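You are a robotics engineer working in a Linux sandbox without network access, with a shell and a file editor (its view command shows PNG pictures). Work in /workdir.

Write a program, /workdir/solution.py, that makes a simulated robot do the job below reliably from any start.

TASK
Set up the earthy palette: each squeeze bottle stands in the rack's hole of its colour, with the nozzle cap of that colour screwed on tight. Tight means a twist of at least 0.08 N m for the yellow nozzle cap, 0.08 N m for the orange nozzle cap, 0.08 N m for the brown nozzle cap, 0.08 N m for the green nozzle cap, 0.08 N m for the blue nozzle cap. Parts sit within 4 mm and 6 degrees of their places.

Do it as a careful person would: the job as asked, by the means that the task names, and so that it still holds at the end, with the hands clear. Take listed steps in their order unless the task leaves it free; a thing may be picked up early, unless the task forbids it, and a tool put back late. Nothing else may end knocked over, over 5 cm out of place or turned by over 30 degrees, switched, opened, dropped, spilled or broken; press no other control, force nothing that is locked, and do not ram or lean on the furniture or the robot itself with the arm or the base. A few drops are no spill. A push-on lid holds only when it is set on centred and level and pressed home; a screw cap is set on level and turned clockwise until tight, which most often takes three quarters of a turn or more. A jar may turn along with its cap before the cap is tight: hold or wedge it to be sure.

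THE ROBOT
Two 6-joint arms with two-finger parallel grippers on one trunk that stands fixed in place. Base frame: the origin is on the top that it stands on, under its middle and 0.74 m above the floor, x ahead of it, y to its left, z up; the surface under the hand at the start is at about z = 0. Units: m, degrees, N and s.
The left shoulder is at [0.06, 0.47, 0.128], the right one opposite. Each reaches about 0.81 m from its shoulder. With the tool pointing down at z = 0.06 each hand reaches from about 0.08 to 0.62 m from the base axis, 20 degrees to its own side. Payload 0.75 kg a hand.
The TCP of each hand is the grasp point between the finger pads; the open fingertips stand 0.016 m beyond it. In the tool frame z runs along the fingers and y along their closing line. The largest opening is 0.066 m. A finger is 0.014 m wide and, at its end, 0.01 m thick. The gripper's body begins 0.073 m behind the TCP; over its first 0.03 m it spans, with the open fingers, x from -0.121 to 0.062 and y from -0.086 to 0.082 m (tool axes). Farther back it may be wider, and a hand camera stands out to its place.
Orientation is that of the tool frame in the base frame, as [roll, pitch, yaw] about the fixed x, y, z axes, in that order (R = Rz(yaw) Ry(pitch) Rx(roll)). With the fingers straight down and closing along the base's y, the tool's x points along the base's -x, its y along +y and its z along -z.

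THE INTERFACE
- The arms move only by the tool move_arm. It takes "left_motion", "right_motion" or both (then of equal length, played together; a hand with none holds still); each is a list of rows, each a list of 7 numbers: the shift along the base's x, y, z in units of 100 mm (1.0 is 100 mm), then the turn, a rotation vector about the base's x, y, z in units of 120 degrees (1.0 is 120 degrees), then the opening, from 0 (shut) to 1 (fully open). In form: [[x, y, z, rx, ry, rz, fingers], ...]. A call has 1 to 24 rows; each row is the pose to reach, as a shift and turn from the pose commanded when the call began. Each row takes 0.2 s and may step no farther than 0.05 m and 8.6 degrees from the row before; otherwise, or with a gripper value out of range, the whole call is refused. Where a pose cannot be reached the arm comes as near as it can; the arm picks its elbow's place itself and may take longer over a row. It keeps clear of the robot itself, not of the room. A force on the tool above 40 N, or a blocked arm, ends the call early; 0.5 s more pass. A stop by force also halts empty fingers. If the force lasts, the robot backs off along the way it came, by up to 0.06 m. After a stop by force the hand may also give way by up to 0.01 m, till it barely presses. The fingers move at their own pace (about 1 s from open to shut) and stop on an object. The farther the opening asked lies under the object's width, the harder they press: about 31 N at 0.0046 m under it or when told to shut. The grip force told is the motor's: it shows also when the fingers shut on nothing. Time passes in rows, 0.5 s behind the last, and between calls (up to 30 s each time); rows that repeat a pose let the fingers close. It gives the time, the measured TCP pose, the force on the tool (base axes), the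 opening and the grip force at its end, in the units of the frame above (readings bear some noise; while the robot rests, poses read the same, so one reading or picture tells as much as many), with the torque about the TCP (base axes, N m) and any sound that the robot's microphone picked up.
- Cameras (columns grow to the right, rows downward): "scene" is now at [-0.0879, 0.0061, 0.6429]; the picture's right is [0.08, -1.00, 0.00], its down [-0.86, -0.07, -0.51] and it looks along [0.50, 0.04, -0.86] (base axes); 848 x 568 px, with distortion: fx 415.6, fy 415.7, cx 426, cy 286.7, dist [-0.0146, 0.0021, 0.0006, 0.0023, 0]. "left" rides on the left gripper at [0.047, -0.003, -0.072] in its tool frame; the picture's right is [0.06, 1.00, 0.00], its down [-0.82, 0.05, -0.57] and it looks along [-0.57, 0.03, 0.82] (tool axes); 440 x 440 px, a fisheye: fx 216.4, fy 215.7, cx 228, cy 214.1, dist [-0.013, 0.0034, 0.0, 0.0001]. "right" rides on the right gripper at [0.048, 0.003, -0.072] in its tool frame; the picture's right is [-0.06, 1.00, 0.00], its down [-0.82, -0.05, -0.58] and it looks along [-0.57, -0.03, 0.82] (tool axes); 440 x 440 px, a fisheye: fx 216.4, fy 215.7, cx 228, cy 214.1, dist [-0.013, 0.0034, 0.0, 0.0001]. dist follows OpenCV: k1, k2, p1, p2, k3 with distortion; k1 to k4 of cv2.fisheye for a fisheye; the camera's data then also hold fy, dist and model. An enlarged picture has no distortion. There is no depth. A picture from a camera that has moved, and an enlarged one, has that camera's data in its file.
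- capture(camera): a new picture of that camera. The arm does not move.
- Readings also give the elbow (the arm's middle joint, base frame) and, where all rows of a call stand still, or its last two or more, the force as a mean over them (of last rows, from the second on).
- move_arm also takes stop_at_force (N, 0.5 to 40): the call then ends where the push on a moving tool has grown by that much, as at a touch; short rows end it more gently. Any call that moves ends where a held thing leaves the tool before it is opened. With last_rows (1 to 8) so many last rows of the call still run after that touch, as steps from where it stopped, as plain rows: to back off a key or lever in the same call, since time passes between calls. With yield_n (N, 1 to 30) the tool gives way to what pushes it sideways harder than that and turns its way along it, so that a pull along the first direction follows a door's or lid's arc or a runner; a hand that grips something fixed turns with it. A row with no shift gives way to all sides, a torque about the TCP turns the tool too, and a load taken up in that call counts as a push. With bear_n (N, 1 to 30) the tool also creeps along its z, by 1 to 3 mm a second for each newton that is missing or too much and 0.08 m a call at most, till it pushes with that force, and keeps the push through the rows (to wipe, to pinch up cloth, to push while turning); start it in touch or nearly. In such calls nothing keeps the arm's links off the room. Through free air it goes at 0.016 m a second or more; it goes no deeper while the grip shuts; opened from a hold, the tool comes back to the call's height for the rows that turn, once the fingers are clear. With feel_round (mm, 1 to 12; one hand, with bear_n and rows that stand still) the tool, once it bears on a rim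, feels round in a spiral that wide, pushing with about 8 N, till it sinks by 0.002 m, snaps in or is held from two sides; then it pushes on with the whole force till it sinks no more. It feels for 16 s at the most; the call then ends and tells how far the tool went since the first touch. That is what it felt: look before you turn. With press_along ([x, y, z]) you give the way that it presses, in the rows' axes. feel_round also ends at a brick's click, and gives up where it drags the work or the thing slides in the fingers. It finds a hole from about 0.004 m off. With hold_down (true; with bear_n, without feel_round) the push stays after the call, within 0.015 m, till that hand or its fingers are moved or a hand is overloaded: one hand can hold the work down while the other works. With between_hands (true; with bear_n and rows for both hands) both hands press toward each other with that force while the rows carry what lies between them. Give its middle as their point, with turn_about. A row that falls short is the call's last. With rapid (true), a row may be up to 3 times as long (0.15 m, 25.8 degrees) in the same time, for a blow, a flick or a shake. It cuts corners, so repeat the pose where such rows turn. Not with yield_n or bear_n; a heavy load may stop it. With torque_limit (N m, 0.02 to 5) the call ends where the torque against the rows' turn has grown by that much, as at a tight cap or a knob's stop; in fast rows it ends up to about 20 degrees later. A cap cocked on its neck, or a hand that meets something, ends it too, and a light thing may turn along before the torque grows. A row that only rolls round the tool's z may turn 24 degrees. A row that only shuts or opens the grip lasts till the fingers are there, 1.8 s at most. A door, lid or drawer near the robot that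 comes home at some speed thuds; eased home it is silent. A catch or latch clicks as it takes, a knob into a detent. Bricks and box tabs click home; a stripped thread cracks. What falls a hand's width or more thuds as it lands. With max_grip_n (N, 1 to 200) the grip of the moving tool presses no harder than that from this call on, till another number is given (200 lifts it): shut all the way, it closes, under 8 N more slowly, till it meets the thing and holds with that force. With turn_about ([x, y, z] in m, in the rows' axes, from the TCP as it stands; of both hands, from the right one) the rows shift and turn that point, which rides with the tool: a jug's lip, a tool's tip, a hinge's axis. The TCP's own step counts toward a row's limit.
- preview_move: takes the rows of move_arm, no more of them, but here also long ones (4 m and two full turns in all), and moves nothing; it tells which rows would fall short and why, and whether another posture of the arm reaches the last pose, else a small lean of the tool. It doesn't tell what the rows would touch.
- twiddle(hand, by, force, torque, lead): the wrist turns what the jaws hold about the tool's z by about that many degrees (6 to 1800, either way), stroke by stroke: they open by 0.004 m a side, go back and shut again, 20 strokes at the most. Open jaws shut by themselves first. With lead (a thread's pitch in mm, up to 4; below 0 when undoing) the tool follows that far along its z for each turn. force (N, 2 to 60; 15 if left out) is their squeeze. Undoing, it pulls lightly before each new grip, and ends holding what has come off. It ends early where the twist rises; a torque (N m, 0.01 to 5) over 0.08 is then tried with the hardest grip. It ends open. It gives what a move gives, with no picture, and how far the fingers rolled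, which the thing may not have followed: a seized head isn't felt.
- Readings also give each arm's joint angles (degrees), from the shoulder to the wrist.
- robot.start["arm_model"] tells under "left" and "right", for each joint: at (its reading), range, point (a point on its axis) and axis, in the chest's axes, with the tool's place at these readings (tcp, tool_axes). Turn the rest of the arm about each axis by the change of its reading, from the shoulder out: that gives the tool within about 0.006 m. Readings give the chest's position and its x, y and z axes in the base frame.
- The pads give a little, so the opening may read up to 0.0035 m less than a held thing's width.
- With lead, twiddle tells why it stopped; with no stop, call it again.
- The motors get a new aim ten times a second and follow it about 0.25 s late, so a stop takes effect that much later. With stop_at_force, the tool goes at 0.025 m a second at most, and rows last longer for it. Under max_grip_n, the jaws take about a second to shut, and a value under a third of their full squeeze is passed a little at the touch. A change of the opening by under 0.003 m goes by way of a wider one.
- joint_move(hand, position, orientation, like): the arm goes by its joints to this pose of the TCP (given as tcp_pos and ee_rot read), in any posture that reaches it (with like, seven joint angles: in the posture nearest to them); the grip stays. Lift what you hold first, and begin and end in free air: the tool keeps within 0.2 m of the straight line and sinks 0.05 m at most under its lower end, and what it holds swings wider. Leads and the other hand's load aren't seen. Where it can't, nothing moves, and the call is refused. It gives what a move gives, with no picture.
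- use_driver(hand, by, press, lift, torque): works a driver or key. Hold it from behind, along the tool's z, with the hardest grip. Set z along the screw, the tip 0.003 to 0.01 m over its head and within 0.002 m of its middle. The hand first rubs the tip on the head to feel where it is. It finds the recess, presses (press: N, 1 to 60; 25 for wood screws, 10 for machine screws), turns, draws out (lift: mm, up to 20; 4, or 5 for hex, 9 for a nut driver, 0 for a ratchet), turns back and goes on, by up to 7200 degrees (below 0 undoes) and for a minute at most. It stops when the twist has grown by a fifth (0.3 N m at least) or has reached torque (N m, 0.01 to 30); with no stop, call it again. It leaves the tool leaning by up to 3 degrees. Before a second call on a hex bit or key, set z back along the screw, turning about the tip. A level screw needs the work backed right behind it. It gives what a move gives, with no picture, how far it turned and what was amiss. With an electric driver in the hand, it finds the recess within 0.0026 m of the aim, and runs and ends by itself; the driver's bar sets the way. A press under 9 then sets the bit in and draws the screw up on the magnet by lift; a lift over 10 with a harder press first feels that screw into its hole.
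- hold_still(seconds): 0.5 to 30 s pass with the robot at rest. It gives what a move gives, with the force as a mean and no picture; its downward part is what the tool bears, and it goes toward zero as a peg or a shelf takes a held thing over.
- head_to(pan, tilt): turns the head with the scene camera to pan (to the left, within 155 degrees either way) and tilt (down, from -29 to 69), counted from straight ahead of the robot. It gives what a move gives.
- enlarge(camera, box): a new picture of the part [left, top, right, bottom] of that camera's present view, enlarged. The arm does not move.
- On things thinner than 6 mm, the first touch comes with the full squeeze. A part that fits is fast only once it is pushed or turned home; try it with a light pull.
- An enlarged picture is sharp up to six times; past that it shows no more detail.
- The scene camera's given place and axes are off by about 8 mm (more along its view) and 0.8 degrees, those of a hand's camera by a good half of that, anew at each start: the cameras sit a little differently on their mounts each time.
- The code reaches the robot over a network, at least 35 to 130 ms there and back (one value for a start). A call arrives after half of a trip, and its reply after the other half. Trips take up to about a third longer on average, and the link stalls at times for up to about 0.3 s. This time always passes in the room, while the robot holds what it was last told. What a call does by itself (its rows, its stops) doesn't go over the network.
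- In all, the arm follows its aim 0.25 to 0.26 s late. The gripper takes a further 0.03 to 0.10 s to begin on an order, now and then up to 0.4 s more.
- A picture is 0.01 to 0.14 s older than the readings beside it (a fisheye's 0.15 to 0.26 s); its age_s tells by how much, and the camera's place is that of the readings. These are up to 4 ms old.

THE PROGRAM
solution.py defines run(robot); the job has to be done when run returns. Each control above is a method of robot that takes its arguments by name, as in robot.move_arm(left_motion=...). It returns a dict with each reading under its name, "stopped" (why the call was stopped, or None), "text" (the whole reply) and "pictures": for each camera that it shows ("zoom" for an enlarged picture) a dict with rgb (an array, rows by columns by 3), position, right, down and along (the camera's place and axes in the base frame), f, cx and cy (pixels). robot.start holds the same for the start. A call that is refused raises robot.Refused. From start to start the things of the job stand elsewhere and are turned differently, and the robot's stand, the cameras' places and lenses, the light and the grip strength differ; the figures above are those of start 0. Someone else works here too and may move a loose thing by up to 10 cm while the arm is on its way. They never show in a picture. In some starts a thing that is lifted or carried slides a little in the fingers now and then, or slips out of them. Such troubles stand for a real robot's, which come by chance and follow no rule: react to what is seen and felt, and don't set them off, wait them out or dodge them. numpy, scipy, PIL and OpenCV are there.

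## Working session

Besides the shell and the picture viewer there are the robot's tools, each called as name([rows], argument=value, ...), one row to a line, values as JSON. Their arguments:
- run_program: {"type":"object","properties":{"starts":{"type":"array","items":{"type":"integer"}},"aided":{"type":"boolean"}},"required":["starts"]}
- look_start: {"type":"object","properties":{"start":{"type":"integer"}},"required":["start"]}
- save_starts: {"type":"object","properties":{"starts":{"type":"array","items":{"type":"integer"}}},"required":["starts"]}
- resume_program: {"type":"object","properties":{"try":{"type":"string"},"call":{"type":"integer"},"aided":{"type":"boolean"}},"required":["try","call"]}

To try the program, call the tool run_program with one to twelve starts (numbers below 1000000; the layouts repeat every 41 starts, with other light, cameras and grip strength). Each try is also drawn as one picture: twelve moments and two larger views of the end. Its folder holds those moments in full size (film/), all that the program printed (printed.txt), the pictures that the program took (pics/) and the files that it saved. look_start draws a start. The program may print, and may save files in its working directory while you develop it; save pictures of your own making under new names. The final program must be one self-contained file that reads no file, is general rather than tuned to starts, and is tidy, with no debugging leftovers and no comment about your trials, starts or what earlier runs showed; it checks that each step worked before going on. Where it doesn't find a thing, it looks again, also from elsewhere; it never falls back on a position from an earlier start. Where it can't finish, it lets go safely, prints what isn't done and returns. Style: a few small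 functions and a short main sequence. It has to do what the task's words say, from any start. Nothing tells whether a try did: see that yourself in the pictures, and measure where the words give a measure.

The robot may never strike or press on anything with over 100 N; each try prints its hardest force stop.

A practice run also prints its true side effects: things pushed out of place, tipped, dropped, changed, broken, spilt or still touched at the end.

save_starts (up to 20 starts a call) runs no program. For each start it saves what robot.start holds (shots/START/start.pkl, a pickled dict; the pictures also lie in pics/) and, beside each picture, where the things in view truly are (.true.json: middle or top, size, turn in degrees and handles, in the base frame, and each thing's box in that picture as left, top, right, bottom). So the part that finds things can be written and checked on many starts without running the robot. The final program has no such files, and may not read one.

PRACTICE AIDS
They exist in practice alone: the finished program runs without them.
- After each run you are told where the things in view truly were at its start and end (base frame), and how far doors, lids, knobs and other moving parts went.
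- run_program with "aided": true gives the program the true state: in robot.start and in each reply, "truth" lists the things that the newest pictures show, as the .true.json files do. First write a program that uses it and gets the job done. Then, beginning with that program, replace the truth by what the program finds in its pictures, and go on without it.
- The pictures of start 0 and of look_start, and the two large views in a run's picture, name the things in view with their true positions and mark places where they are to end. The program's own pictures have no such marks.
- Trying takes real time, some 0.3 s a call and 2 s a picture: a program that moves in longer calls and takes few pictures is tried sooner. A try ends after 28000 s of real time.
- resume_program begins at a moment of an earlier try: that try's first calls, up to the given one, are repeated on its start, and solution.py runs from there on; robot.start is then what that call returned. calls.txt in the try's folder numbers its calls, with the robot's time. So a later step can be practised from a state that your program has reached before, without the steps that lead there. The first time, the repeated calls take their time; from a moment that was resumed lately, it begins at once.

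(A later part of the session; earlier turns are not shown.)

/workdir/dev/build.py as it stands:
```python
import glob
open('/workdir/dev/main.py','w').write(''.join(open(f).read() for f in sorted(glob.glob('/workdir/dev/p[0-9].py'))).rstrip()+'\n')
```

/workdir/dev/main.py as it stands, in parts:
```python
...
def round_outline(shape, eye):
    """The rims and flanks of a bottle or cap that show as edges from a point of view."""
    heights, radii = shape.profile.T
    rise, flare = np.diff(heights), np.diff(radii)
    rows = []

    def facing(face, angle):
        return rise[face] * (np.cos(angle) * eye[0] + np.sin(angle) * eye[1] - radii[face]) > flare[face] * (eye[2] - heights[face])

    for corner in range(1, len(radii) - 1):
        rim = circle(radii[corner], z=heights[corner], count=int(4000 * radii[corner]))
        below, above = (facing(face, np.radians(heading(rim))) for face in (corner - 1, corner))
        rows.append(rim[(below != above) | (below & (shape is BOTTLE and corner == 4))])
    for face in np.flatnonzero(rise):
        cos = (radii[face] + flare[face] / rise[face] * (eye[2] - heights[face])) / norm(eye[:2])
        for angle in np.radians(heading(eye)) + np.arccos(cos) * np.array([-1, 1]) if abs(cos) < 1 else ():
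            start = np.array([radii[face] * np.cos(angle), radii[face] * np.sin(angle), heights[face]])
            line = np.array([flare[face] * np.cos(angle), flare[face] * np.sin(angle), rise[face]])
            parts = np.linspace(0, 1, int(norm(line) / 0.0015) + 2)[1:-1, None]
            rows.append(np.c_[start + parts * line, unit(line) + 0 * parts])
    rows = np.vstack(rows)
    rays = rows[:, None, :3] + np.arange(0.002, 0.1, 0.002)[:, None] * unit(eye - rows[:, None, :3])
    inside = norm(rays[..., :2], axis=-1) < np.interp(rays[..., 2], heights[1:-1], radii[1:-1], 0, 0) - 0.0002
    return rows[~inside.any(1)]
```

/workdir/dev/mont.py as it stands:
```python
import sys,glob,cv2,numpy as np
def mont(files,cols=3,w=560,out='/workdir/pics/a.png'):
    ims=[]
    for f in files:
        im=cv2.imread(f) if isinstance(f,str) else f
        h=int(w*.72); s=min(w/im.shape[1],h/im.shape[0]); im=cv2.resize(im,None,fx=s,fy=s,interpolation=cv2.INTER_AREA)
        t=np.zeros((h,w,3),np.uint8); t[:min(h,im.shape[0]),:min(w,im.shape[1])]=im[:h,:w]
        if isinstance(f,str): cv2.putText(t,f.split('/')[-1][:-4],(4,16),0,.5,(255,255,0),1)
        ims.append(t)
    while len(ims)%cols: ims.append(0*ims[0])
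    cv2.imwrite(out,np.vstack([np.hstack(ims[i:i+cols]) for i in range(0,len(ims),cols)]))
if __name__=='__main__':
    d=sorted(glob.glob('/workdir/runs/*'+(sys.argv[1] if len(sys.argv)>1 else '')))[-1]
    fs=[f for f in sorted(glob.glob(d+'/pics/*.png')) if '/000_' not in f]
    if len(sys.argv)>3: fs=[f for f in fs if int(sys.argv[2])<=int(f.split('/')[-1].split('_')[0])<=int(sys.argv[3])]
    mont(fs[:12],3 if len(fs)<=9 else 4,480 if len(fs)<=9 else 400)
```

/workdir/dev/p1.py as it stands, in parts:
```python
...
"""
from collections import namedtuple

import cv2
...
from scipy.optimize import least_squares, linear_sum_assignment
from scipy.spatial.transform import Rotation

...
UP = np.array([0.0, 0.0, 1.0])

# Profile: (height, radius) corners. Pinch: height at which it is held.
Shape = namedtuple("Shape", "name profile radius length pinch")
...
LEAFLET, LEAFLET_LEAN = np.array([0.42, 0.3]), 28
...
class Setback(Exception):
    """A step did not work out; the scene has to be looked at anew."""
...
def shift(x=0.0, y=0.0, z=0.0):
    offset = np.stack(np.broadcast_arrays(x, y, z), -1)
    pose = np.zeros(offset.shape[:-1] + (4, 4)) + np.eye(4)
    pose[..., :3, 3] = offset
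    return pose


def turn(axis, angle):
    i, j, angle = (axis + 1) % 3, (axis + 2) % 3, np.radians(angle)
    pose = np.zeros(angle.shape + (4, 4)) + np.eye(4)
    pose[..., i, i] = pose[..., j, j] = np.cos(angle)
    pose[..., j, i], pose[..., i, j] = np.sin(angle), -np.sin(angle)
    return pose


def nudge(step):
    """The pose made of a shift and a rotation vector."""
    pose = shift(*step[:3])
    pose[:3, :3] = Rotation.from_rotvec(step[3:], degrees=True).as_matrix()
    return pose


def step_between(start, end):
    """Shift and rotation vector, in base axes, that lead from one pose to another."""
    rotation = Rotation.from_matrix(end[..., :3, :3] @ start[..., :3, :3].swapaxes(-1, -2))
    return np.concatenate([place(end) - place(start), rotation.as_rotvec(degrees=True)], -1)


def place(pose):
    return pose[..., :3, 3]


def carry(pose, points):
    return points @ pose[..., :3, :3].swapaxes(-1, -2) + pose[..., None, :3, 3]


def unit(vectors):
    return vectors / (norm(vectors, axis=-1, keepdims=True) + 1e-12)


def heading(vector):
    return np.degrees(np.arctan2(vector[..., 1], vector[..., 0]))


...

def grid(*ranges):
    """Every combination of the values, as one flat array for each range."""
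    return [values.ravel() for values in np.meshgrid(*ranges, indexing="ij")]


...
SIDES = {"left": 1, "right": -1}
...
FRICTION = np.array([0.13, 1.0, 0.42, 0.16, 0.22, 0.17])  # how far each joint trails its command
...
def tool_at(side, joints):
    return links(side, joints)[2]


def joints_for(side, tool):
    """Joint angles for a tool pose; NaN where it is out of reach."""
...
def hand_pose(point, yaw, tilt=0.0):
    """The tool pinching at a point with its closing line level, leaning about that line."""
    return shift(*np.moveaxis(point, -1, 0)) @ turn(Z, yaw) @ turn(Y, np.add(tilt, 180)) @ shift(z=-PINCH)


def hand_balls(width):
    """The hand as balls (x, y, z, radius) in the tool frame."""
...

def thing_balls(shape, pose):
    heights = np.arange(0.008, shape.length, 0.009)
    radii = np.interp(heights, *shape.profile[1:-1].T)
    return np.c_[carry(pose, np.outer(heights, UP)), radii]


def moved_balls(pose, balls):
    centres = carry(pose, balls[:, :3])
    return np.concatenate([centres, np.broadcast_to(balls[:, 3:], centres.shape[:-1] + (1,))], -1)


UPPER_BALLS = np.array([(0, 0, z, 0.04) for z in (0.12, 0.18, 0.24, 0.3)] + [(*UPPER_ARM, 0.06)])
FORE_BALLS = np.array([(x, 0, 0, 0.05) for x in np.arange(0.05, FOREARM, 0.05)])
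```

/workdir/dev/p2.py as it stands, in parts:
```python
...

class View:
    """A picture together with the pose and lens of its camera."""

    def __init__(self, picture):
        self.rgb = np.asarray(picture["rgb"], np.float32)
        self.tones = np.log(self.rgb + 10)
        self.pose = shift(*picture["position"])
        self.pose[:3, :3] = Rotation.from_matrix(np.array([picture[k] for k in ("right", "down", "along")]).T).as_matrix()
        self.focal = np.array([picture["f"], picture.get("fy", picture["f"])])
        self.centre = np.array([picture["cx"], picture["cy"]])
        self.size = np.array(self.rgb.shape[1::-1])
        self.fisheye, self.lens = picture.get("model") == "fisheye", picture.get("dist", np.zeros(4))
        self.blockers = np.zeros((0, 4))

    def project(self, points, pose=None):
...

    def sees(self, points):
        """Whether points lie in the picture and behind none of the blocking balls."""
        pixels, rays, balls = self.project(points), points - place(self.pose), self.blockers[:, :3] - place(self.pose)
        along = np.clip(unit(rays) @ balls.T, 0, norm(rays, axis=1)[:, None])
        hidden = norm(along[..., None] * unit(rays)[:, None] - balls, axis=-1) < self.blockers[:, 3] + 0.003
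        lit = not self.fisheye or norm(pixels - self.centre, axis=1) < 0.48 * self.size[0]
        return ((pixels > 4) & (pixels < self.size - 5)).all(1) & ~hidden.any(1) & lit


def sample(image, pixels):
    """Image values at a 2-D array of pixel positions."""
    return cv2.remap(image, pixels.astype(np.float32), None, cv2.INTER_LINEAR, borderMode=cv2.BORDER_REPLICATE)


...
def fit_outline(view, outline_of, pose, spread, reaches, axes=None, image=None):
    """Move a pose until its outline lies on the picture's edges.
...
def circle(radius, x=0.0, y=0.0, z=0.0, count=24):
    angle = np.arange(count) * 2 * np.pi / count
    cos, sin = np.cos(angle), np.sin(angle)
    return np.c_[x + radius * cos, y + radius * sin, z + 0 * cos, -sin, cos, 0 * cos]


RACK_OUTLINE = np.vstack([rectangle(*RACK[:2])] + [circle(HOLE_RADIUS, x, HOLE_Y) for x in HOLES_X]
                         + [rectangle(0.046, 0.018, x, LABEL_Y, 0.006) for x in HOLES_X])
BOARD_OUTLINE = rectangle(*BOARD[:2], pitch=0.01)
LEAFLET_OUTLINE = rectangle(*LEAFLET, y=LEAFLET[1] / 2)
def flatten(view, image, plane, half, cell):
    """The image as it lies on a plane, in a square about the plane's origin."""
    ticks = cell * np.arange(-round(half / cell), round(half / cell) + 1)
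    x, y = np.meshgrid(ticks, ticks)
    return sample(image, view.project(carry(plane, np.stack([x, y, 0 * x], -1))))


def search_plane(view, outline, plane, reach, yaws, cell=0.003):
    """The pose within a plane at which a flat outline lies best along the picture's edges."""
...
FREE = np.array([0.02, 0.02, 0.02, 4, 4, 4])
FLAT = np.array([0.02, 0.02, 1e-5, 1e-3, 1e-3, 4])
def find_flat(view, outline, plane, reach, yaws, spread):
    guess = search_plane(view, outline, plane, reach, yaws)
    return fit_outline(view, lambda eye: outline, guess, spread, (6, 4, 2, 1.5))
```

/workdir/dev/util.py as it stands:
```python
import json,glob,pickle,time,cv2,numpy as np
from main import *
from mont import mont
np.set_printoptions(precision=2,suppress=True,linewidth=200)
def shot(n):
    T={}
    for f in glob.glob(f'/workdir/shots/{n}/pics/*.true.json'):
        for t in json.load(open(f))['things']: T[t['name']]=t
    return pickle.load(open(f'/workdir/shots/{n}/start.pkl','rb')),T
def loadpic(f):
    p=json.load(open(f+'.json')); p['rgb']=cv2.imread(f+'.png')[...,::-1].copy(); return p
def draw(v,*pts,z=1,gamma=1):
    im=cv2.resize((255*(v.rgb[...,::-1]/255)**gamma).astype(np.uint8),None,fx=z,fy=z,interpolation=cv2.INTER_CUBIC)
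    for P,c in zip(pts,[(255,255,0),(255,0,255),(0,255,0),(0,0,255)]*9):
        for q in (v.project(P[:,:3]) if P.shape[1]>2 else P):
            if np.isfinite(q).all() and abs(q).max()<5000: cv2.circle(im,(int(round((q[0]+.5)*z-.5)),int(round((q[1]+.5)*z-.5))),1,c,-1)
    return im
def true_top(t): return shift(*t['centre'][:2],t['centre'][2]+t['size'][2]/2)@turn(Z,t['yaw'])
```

View /workdir/pics/a.png

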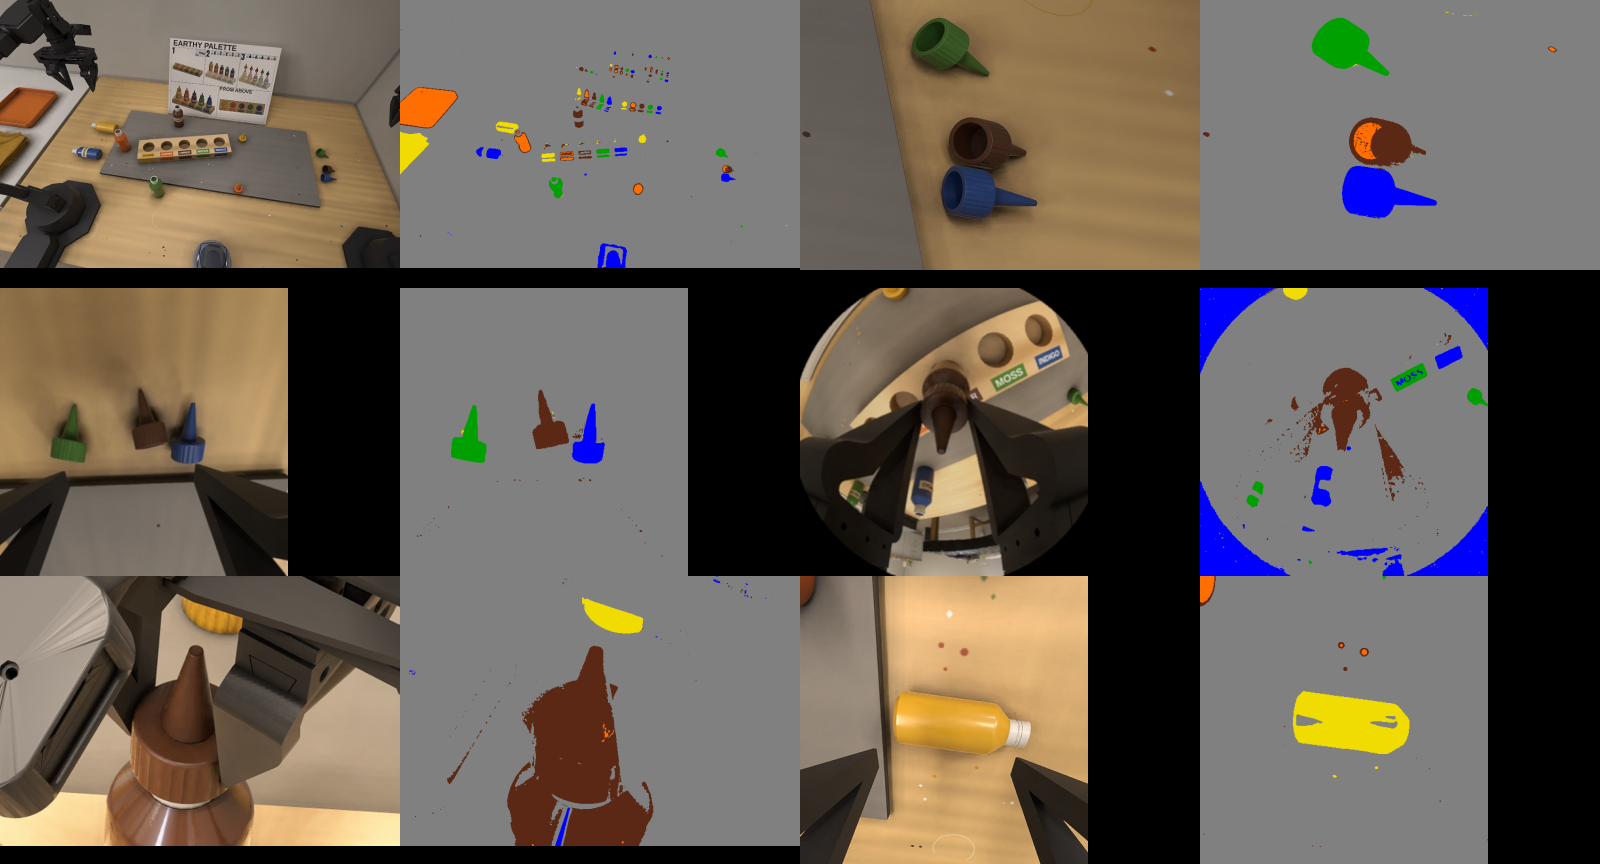

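```bash
cd /workdir/dev && python - <<'EOF'
s=open('p1.py').read()
a=s.index('# Profile:'); b=s.index('BOARD = ')
s=s[:a]+'''COLOURS = ("yellow", "orange", "brown", "green", "blue")

# profile: corners as (height, radius); bore: the rim of the opening; painted: how many corners bear the colour;
# pinch: the height at which it is held; rests: the leans at which it stays put.
Shape = namedtuple("Shape", "name profile bore painted radius length pinch rests")
BOTTLE = Shape("bottle", ((0, 0.0175), (0.0025, 0.02), (0.074, 0.02), (0.086, 0.0105), (0.102, 0.0105)),
               (0.102, 0.0087), 4, 0.02, 0.102, 0.056, (0, 90))
CAP = Shape("cap", ((0, 0.014), (0.0175, 0.014), (0.0175, 0.0065), (0.0455, 0.0018)),
            (0, 0.011), 4, 0.014, 0.046, 0.012, (0, 90, 113))
Thing = namedtuple("Thing", "colour shape")

'''+s[b:]
a=s.index('def thing_balls'); b=s.index('def moved_balls')
s=s[:a]+'''def thing_balls(shape):
    heights = np.arange(0.7 * shape.radius, shape.length, 0.009)
    return np.c_[np.outer(heights, UP), np.interp(heights, *np.transpose(shape.profile))]


'''+s[b:]
s=s.replace("def grid(",'''def lean_of(pose, yaw):
    """How far a pose's z axis leans towards a heading."""
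    axis = (turn(Z, -yaw) @ pose)[..., :3, 2]
    return np.degrees(np.arctan2(axis[..., 0], axis[..., 2]))


def grid(''')
open('p1.py','w').write(s)
s=open('p2.py').read()
s=s.replace('''    def __init__(self, picture):
        self.rgb = np.asarray(picture["rgb"], np.float32)
''','''    def __init__(self, picture, grey=(1, 1, 1)):
        self.rgb, self.grey = np.asarray(picture["rgb"], np.float32), np.float32(grey)
''')
s=s.replace('''    def sees(self''','''    @cached_property
    def paints(self):
        """For each pixel, the index in TINTS of the nearest colour."""
        tones = np.log(cv2.GaussianBlur(self.rgb, None, 0.6) * self.grey.mean() / self.grey + 6)
        warm, sallow = tones[..., 0] - tones[..., 1], tones[..., 1] - tones[..., 2]
        return np.argmin([np.min([4 * (warm - u) ** 2 + (sallow - v) ** 2 for u, v in tints], 0) for tints in TINTS], 0)

    def shows(self, index):
        return (self.paints == index).astype(np.float32)

    def sees(self''')
s=s.replace('''class View:''','''# Log ratios (red to green, green to blue), against grey: the five COLOURS, then grey things and wood.
TINTS = (((0.19, 0.7), (0.22, 1.0), (0.27, 1.4)), ((0.52, 0.5), (0.62, 0.75), (0.72, 1.15)),
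         ((0.22, 0.08), (0.33, 0.22), (0.38, 0.42)), ((-0.2, 0.4), (-0.42, 0.62)), ((-0.12, -0.3), (-0.33, -0.52)),
         ((0, 0), (0.05, 0.1)), ((0.13, 0.28), (0.17, 0.4)))
GREY, WOOD = 5, 6


class View:''')
open('p2.py','w').write(s)
s=open('p1.py').read().replace("from collections import namedtuple\n","import time\nfrom collections import namedtuple\nfrom functools import cached_property\n").replace("from scipy.spatial.transform","from scipy.spatial.distance import cdist\nfrom scipy.spatial.transform")
open('p1.py','w').write(s)
EOF
cat > p3.py <<'EOF'
# ---------------------------------------------------------------- bottles and caps in pictures

def round_outline(shape, eye):
    """The rims and flanks of a bottle or cap that show as edges from a point of view."""
    heights, radii = np.transpose([(0, 0), *shape.profile, (shape.profile[-1][0], 0)])
    rise, flare = np.diff(heights), np.diff(radii)
    rows = [circle(shape.bore[1], z=shape.bore[0], count=40)] if abs(eye[2] - shape.bore[0]) > 0.4 * norm(eye[:2]) else []
    for corner in range(1, len(radii) - 1):
        rim = circle(radii[corner], z=heights[corner], count=int(4000 * radii[corner]))
        below, above = (rise[face] * (unit(rim[:, :2]) @ eye[:2] - radii[face]) > flare[face] * (eye[2] - heights[face])
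                        for face in (corner - 1, corner))
        rows.append(rim[(below != above) | (below & (corner == shape.painted < len(shape.profile)))])
    for face in np.flatnonzero(rise):
        cos = (radii[face] + flare[face] / rise[face] * (eye[2] - heights[face])) / norm(eye[:2])
        for angle in np.radians(heading(eye)) + np.arccos(cos) * np.array([-1, 1]) if abs(cos) < 1 else ():
            start = np.array([radii[face] * np.cos(angle), radii[face] * np.sin(angle), heights[face]])
            line = np.array([flare[face] * np.cos(angle), flare[face] * np.sin(angle), rise[face]])
            parts = np.linspace(0, 1, int(norm(line) / 0.0015) + 2)[1:-1, None]
            rows.append(np.c_[start + parts * line, unit(line) + 0 * parts])
    rows = np.vstack(rows)
    rays = rows[:, None, :3] + np.arange(0.002, 0.1, 0.002)[:, None] * unit(eye - rows[:, None, :3])
    inside = norm(rays[..., :2], axis=-1) < np.interp(rays[..., 2], heights[1:-1], radii[1:-1], 0, 0) - 0.0002
    return rows[~inside.any(1)]


def resting(shape, point, yaw, lean):
    """The pose of a thing that leans towards a heading and touches the level of a point with its middle above it."""
    heights, radii = np.transpose(shape.profile)
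    angle = np.radians(lean)[..., None]
    height = (radii * np.abs(np.sin(angle)) - (heights - shape.length / 2) * np.cos(angle)).max(-1)
    return shift(*np.moveaxis(point, -1, 0)) @ shift(z=height) @ turn(Z, yaw) @ turn(Y, lean) @ shift(z=-shape.length / 2)


def middle_of(shape, pose):
    return place(pose @ shift(z=shape.length / 2))


def evidence_for(view, colour):
    """For each pixel: positive for the colour, negative for the background, zero for what may stand in front."""
    return view.shows(COLOURS.index(colour)) - 0.6 * (view.shows(GREY) + view.shows(WOOD))


def match_colour(view, thing, poses, reach, cell=0.001):
    """Slide the painted silhouette of each pose across the line of sight to where it covers most of the colour.

    Gives, best first, (area covered, share of the silhouette, pose moved there).
    """
    middle = middle_of(thing.shape, poses[0])
    ray = place(view.pose) - middle
    plane = shift(*middle) @ turn(Z, heading(ray)) @ turn(Y, np.degrees(np.arccos(unit(ray)[2])))
    rims = np.array([circle(radius, z=height)[:, :3] for height, radius in thing.shape.profile[:thing.shape.painted]])
    rims = carry((inv(plane) @ poses)[:, None], rims)
    rims = rims[..., :2] / np.maximum(1 - rims[..., 2:] / norm(ray), 0.3) / cell
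    half = int(np.abs(rims).max()) + 2
    flat, results = flatten(view, evidence_for(view, thing.colour), plane, reach + half * cell, cell), []
    for pose, rings in zip(poses, np.int32((rims + half) * 16)):
        mask = np.zeros((2 * half + 1, 2 * half + 1), np.float32)
        for lower, upper in zip(rings, rings[1:]):
            cv2.fillConvexPoly(mask, cv2.convexHull(np.vstack([lower, upper])), 1, shift=4)
        scores = cv2.matchTemplate(flat, mask, cv2.TM_CCORR)
        _, score, _, spot = cv2.minMaxLoc(scores)
        slide = plane[:3, :2] @ (np.array(spot) - len(scores) // 2) * cell
        results.append((score * cell ** 2, score / mask.sum(), shift(*slide) @ pose))
    return sorted(results, key=lambda result: -result[0])


def fit_thing(view, thing, pose, spread, axes=np.eye(4)):
    """Refine the pose of a bottle or cap on its edges; spread is given along and about the axes, at its middle."""
    middle = middle_of(thing.shape, pose)
    millimetre = view.focal[0] / norm(middle - place(view.pose)) / 1000
    paint = cv2.GaussianBlur(view.shows(COLOURS.index(thing.colour)), None, 0.8)
    axes = shift(*(middle - place(axes))) @ axes
    for image, reaches in ((np.dstack([view.tones, paint]), (3, 2)), (view.tones, (1.2, 0.8))):
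        fit = fit_outline(view, lambda eye: round_outline(thing.shape, eye), pose, np.array(spread),
                          [max(reach * millimetre, 1.5) for reach in reaches], axes, image)
        pose = fit.pose
    return fit


def slid_to_height(shape, pose, eye, height):
    """The pose moved along the line of sight until its middle is at a height."""
    ray = middle_of(shape, pose) - eye
    return shift(*(ray * ((height - eye[2]) / ray[2] - 1))) @ pose


EOF
cat > p4.py <<'EOF'
# ---------------------------------------------------------------- arms

ROW_LIMITS = np.array([0.05, 8.6])
WIDEST = 0.066
STIFFNESS = np.array([43, 265, 227, 10, 37, 10]) * np.pi / 180  # of the joints, N m for each degree


def parked(side):
    return joints_for(side, hand_pose(np.array([0.38, 0.42 * SIDES[side], 0.26]), -9 * SIDES[side]))


def spaced(points, lengths, steps):
    """Points along a polyline at the given distances from its start."""
    distances = np.r_[0, np.cumsum(lengths + 1e-9)]
    return np.stack([np.interp(steps, distances, column) for column in points.T], -1)


class Arm:
    """One arm: what is commanded, where it truly is, and what it holds."""

    def __init__(self, robot, side):
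        self.robot, self.side = robot, side
        self.offset, self.mount, self.grey = np.zeros(6), np.eye(4), np.ones(3)  # found by calibration
        self.opening, self.held, self.hold = WIDEST, None, None
        self.anchor()

    def note(self, reply):
        tool = shift(*reply[self.side + "_tcp_pos"])
        tool[:3, :3] = Rotation.from_euler("xyz", reply[self.side + "_ee_rot"], degrees=True).as_matrix()
        self.reading, self.width = joints_for(self.side, tool), reply[self.side + "_grip_width"]
        self.twist = reply[self.side + "_ft_torque"] @ -tool[:3, 2]

    @property
    def joints(self):
        return self.reading + self.offset

    @property
    def tool(self):
        return tool_at(self.side, self.joints)

    def anchor(self):
        """Command the parking pose absolutely, so that later relative commands are known exactly."""
        self.command, self.lag = parked(self.side) - self.offset, np.zeros(6)
        tool = tool_at(self.side, self.command)
        angles = Rotation.from_matrix(tool[:3, :3]).as_euler("xyz", degrees=True)
        self.note(self.robot.joint_move(hand=self.side, position=place(tool).tolist(), orientation=angles.tolist()))

    def send(self, commands):
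        """Play joint commands, one to a row."""
        for part in np.array_split(commands, -(-len(commands) // 24)):
            steps = step_between(tool_at(self.side, self.command), tool_at(self.side, part))
            rows = np.c_[steps * np.repeat([10, 1 / 120], 3), np.full(len(part), self.opening / WIDEST)]
            reply = self.robot.move_arm(**{self.side + "_motion": rows.tolist()})
            self.note(reply)
            self.command = part[-1]
            if reply["stopped"]:
                self.command, self.lag = self.reading, np.zeros(6)
                raise Setback(f"the {self.side} arm was stopped: {reply['stopped']}")

    def follow(self, waypoints, speed):
        """Move through true joint angles, leading each joint by its friction; speed is a share of the top speed."""
        route = np.vstack([self.joints, waypoints])
        lengths = np.abs(np.diff(route, axis=0)).max(1)
        route = spaced(route, lengths, np.linspace(0, lengths.sum(), int(2 * lengths.sum()) + 8))
        bias, commands = self.command - self.joints - self.lag, [self.command]
        for previous, joints in zip(route, route[1:]):
            self.lag = np.clip(self.lag + (joints - previous) / 0.15 * FRICTION, -FRICTION, FRICTION)
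            commands.append(joints + bias + self.lag)
        self.glide(np.array(commands), speed)

    def glide(self, commands, speed):
        """Play a path of joint commands at an even pace, easing into its end."""
        tools = tool_at(self.side, commands)
        lengths = (norm(step_between(tools[:-1], tools[1:]).reshape(-1, 2, 3), axis=-1) / ROW_LIMITS).max(1)
        count = int(lengths.sum() / speed + 0.5) + 1
        self.send(spaced(commands, lengths, lengths.sum() * np.r_[np.arange(1, count), count - 0.5 + 0.5] / count))

    def line(self, tool, speed):
        """Move the tool straight to a pose."""
        start = self.tool
        step = step_between(start, tool)
        tools = [shift(*place(start)) @ nudge(step * part) @ shift(*-place(start)) @ start for part in np.linspace(0.2, 1, 5)]
        route = joints_for(self.side, np.array(tools))
        if not np.all(np.abs(np.diff(np.vstack([self.joints, route]), axis=0)) < 40):
            raise Setback(f"the {self.side} arm cannot move straight to its goal")
        self.follow(route, speed)

    def settle(self, tool, tolerance, tries=3):
        """Correct the tool's place until it is within a tolerance of a pose."""
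        for _ in range(tries):
            if norm(place(tool) - place(self.tool)) > tolerance:
                self.line(tool, 0.3)

    def spin(self, angle):
        """Turn the wrist's twist joint alone."""
        self.lag[5] = np.sign(angle) * FRICTION[5]
        self.send(self.command + np.outer(np.linspace(0, angle, int(abs(angle) / 22) + 2)[1:], np.eye(6)[5]))

    def grip(self, opening):
        self.opening = opening
        self.send(self.command[None])

    def camera_pose(self, raw, reading, offset, mount):
        return tool_at(self.side, reading + offset) @ inv(tool_at(self.side, reading)) @ raw @ mount

    def look(self):
        """A picture of the hand's camera, taken at rest, with the camera's true pose."""
        time.sleep(0.3)
        reply = self.robot.capture(camera=self.side)
        self.note(reply)
        view = View(reply["pictures"][self.side], self.grey)
        view.raw, view.reading = view.pose, self.reading
        view.pose = self.camera_pose(view.raw, self.reading, self.offset, self.mount)
        view.blockers = moved_balls(self.tool, hand_balls(self.width)[FINGERS])
        return view


EOF
python - <<'EOF'
s=open('/workdir/dev/p4.py').read()
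s=s.replace('''        count = int(lengths.sum() / speed + 0.5) + 1
        self.send(spaced(commands, lengths, lengths.sum() * np.r_[np.arange(1, count), count - 0.5 + 0.5] / count))
''','''        paces = np.cumsum([1] * int(lengths.sum() / speed + 0.7) + [0.4])
        self.send(spaced(commands, lengths, lengths.sum() * paces / paces[-1]))
''')
open('/workdir/dev/p4.py','w').write(s)
s=open('/workdir/dev/p1.py').read()
s=s.replace("UPPER_BALLS =","FINGERS = slice(15, None)\nUPPER_BALLS =")
open('/workdir/dev/p1.py','w').write(s)
EOF
python build.py; cat > t5.py <<'EOF'
from util import *
for n in list(range(0,30,2)):
    st,T=shot(n); v=View(st['pictures']['scene']); tr=true_top(T['paint bottle rack'])
    r=find_flat(v,RACK_OUTLINE,tr,.05,[0],FREE); v.pose=tr@inv(r.pose)@v.pose
    b=find_flat(v,BOARD_OUTLINE,shift(.3,0,.014)@turn(Z,-90),.15,np.arange(-8,8.1,1),FLAT)
    x,y=grid(np.linspace(-.35,.35,60),np.linspace(-.14,.14,30)); v.grey=np.median(sample(v.rgb,v.project(carry(b.pose,np.c_[x,y,0*x]))[None])[0],0)
    w=flatten(v,v.shows(WOOD),np.eye(4),1,.005); t=np.arange(-200,201)*.005
    back=t[w[(abs(t)<.5)].mean(0)>.15].max(); side=t[w[:,(t>.15)&(t<.55)].mean(1)>.3]
    pl=b.pose@shift(y=.18,z=-.014)@turn(X,90-LEAFLET_LEAN)
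    l=search_plane(v,LEAFLET_OUTLINE,pl,.17,np.arange(-2,2.1,1))
    c=np.array(T.get('bottle work board',{'centre':place(b.pose)})['centre'])
    print(n,'%.2f'%b.share,(place(b.pose)-c)*1000,'walls',back,side.min(),side.max(),'rel',np.array([back-c[0],side.min()-c[1],side.max()-c[1]])*1000,(place(l)-T['palette leaflet']['centre'])*1000 if 'palette leaflet' in T else '')
cv2.imwrite('/workdir/pics/a.png',np.hstack([flatten(v,v.rgb,np.eye(4),1,.005)[...,::-1],np.dstack([w*255]*3)]))
EOF
python t5.py
```

```text
0 0.76 [-0.15 -0.39  7.  ] walls 0.68 -0.5750000000000001 0.675 rel [ 382. -622.  628.] [ -93.39   -0.18 -130.35]
2 0.76 [ 0.62 -0.82  7.  ] walls 0.73 -0.58 0.675 rel [ 388. -619.  636.] [ -98.06   -2.52 -125.05]
4 0.67 [-1.83  0.29  7.  ] walls 0.675 -0.63 0.5650000000000001 rel [ 388. -616.  579.] [-101.75    5.72 -122.4 ]
6 0.74 [ 0.31 -0.7   7.  ] walls 0.675 -0.625 0.625 rel [ 366. -623.  627.] [ -89.09    2.08 -135.65]
8 0.57 [-1.93  0.39  7.  ] walls 0.725 -0.5750000000000001 0.675 rel [ 366. -623.  627.] [ -89.92    1.95 -133.  ]
10 0.65 [ 0.08 -0.09  7.  ] walls 0.63 -0.625 0.625 rel [ 371. -623.  627.] [ -87.92   -0.14 -133.  ]
12 0.82 [-0.13 -1.33  7.  ] walls 0.725 -0.68 0.5750000000000001 rel [ 387. -671.  584.] [-106.73    3.86 -119.76]
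14 0.81 [-0.07 -0.06  7.  ] walls 0.725 -0.5750000000000001 0.675 rel [ 366. -623.  627.] [ -89.08  -74.12 -135.65]
16 0.62 [-4.26 -1.05  7.  ] walls 0.67 -0.62 0.63 rel [ 365. -651.  599.] [ -97.68   -2.47 -130.35]
18 0.76 [-0.16 -0.59  7.  ] walls 0.68 -1.0 0.625 rel [ 380. -975.  650.] [-167.71   10.81 -244.25]
20 0.61 [0. 0. 0.] walls 0.625 -0.675 0.5750000000000001 rel [ 367.51 -622.66  627.34] 
22 0.87 [-0.4  -0.29  7.  ] walls 0.73 -0.675 0.5750000000000001 rel [ 371. -623.  627.] 
24 0.83 [-0.29 -0.32  7.  ] walls 0.725 -0.5750000000000001 0.675 rel [ 379. -580.  670.] [-102.65    1.65 -122.41]
26 0.78 [-0.31  0.42  7.  ] walls 0.725 -0.5750000000000001 0.675 rel [ 392. -649.  601.] [-100.59    0.51 -125.05]
28 0.73 [ 0.01 -0.81  7.  ] walls 0.68 -0.63 0.625 rel [ 371. -628.  627.] [ -95.45    0.94 -127.7 ][ WARN:0@14.109] global loadsave.cpp:1063 imwrite_ Unsupported depth image for selected encoder is fallbacked to CV_8U.
```

```bash
cd /workdir && ls dev && cat dev/p1.py
```

```text
__pycache__
an1.py
an2.py
an3.py
an4.py
an5.py
an6.py
build.py
cal13.pkl
cal15.pkl
cols.pkl
exp1.py
kin.py
main.py
mo.py
mo2.py
mo3.py
mont.py
p1.py
p2.py
p3.py
p4.py
prof.py
reach.py
t1.py
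t2.py
t3.py
t4.py
t5.py
util.py
vis.py
x13.pkl
x15.pkl
"""Set up the earthy palette: every bottle into its hole, then every cap screwed on tight.

Lengths are in metres, angles in degrees. A pose is a 4x4 matrix in the base frame; most
functions take stacks of them. A bottle's or cap's pose has its origin at the foot, z along the axis.
"""
import time
from collections import namedtuple
from functools import cached_property

import cv2
import numpy as np
from numpy.linalg import inv, norm
from scipy.optimize import least_squares, linear_sum_assignment
from scipy.spatial.distance import cdist
from scipy.spatial.transform import Rotation

X, Y, Z = range(3)
UP = np.array([0.0, 0.0, 1.0])

COLOURS = ("yellow", "orange", "brown", "green", "blue")

# profile: corners as (height, radius); bore: the rim of the opening; painted: how many corners bear the colour;
# pinch: the height at which it is held; rests: the leans at which it stays put.
Shape = namedtuple("Shape", "name profile bore painted radius length pinch rests")
BOTTLE = Shape("bottle", ((0, 0.0175), (0.0025, 0.02), (0.074, 0.02), (0.086, 0.0105), (0.102, 0.0105)),
               (0.102, 0.0087), 4, 0.02, 0.102, 0.056, (0, 90))
CAP = Shape("cap", ((0, 0.014), (0.0175, 0.014), (0.0175, 0.0065), (0.0455, 0.0018)),
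            (0, 0.011), 4, 0.014, 0.046, 0.012, (0, 90, 113))
Thing = namedtuple("Thing", "colour shape")

BOARD = np.array([0.74, 0.31, 0.014])
RACK = np.array([0.33, 0.082, 0.034])
LEAFLET, LEAFLET_LEAN = np.array([0.42, 0.3]), 28
HOLES_X, HOLE_Y, HOLE_RADIUS, HOLE_DEPTH, LABEL_Y = 0.064 * np.arange(-2, 3), 0.007, 0.0207, 0.026, -0.029


class Setback(Exception):
    """A step did not work out; the scene has to be looked at anew."""


# ---------------------------------------------------------------- geometry

def shift(x=0.0, y=0.0, z=0.0):
    offset = np.stack(np.broadcast_arrays(x, y, z), -1)
    pose = np.zeros(offset.shape[:-1] + (4, 4)) + np.eye(4)
    pose[..., :3, 3] = offset
    return pose


def turn(axis, angle):
    i, j, angle = (axis + 1) % 3, (axis + 2) % 3, np.radians(angle)
    pose = np.zeros(angle.shape + (4, 4)) + np.eye(4)
    pose[..., i, i] = pose[..., j, j] = np.cos(angle)
    pose[..., j, i], pose[..., i, j] = np.sin(angle), -np.sin(angle)
    return pose


def nudge(step):
    """The pose made of a shift and a rotation vector."""
    pose = shift(*step[:3])
    pose[:3, :3] = Rotation.from_rotvec(step[3:], degrees=True).as_matrix()
    return pose


def step_between(start, end):
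    """Shift and rotation vector, in base axes, that lead from one pose to another."""
    rotation = Rotation.from_matrix(end[..., :3, :3] @ start[..., :3, :3].swapaxes(-1, -2))
    return np.concatenate([place(end) - place(start), rotation.as_rotvec(degrees=True)], -1)


def place(pose):
    return pose[..., :3, 3]


def carry(pose, points):
    return points @ pose[..., :3, :3].swapaxes(-1, -2) + pose[..., None, :3, 3]


def unit(vectors):
    return vectors / (norm(vectors, axis=-1, keepdims=True) + 1e-12)


def heading(vector):
    return np.degrees(np.arctan2(vector[..., 1], vector[..., 0]))


def tilt_of(pose):
    return np.degrees(np.arccos(np.clip(pose[..., 2, 2], -1, 1)))


def lean_of(pose, yaw):
    """How far a pose's z axis leans towards a heading."""
    axis = (turn(Z, -yaw) @ pose)[..., :3, 2]
    return np.degrees(np.arctan2(axis[..., 0], axis[..., 2]))


def grid(*ranges):
    """Every combination of the values, as one flat array for each range."""
    return [values.ravel() for values in np.meshgrid(*ranges, indexing="ij")]


# ---------------------------------------------------------------- kinematics

SIDES = {"left": 1, "right": -1}
UPPER_ARM, FOREARM, HAND, PINCH = np.array([0.06, 0.0, 0.3]), 0.3, 0.1997, 0.008
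# Joints: waist, shoulder, elbow, forearm roll, wrist pitch, wrist twist.
LIMITS = np.array([[-130, -70, 24, -140, 15, -168], [130, 65, 170, 140, 120, 168]])
FRICTION = np.array([0.13, 1.0, 0.42, 0.16, 0.22, 0.17])  # how far each joint trails its command


def shoulder_of(side):
    return np.array([0.06, 0.47 * SIDES[side], 0.128])


def links(side, joints):
    """Poses of the upper arm, the forearm and the tool."""
    waist, shoulder, elbow, roll, pitch, twist = np.moveaxis(joints, -1, 0)
    upper = shift(*shoulder_of(side)) @ turn(Z, waist) @ turn(Y, shoulder)
    fore = upper @ shift(*UPPER_ARM) @ turn(Y, elbow - 90)
    wrist = fore @ shift(FOREARM) @ turn(X, roll) @ turn(Y, pitch) @ turn(X, twist)
    return upper, fore, wrist @ turn(Y, 90) @ shift(z=HAND)


def tool_at(side, joints):
    return links(side, joints)[2]


def joints_for(side, tool):
    """Joint angles for a tool pose; NaN where it is out of reach."""
    wrist = place(tool @ shift(z=-HAND)) - shoulder_of(side)
    reach, upper, kink = norm(wrist, axis=-1), norm(UPPER_ARM), np.arctan2(UPPER_ARM[0], UPPER_ARM[2])
    with np.errstate(invalid="ignore"):
        opening = np.arccos((upper ** 2 + reach ** 2 - FOREARM ** 2) / (2 * upper * reach))
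        shoulder = np.degrees(np.arccos(wrist[..., 2] / reach) - opening - kink)
        elbow = np.degrees(np.arccos((reach ** 2 - upper ** 2 - FOREARM ** 2) / (2 * upper * FOREARM)) + kink)
        rest = turn(Y, 90 - shoulder - elbow) @ turn(Z, -heading(wrist)) @ tool @ turn(Y, -90)
        hand = np.degrees([np.arctan2(rest[..., 1, 0], -rest[..., 2, 0]), np.arccos(rest[..., 0, 0]),
                           np.arctan2(rest[..., 0, 1], rest[..., 0, 2])])
    return np.stack([heading(wrist), shoulder, elbow, *hand], -1)


def hand_pose(point, yaw, tilt=0.0):
    """The tool pinching at a point with its closing line level, leaning about that line."""
    return shift(*np.moveaxis(point, -1, 0)) @ turn(Z, yaw) @ turn(Y, np.add(tilt, 180)) @ shift(z=-PINCH)


def hand_balls(width):
    """The hand as balls (x, y, z, radius) in the tool frame."""
    balls = [(-0.088, 0, -0.113, 0.038), (-0.05, 0, -0.125, 0.025), (0.05, 0, -0.081, 0.018),
             (0, 0, -0.145, 0.04), (0, 0, -0.2, 0.045)]
    balls += [(x, y, -0.092, 0.026) for x in (-0.018, 0.012) for y in np.linspace(-0.064, 0.064, 5)]
    for z, half, radius in ((14, 7, 2), (9, 9, 3), (2, 12, 4.5), (-8, 15, 7), (-22, 20, 10), (-40, 26, 13), (-58, 30, 14)):
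        balls += [(x * (half - radius) / 1000, y * (width / 2 + radius / 1000), z / 1000, radius / 1000)
                  for x in (-1, 1) for y in (-1, 1)]
    return np.array(balls)


def thing_balls(shape):
    heights = np.arange(0.7 * shape.radius, shape.length, 0.009)
    return np.c_[np.outer(heights, UP), np.interp(heights, *np.transpose(shape.profile))]


def moved_balls(pose, balls):
    centres = carry(pose, balls[:, :3])
    return np.concatenate([centres, np.broadcast_to(balls[:, 3:], centres.shape[:-1] + (1,))], -1)


FINGERS = slice(15, None)
UPPER_BALLS = np.array([(0, 0, z, 0.04) for z in (0.12, 0.18, 0.24, 0.3)] + [(*UPPER_ARM, 0.06)])
FORE_BALLS = np.array([(x, 0, 0, 0.05) for x in np.arange(0.05, FOREARM, 0.05)])
```

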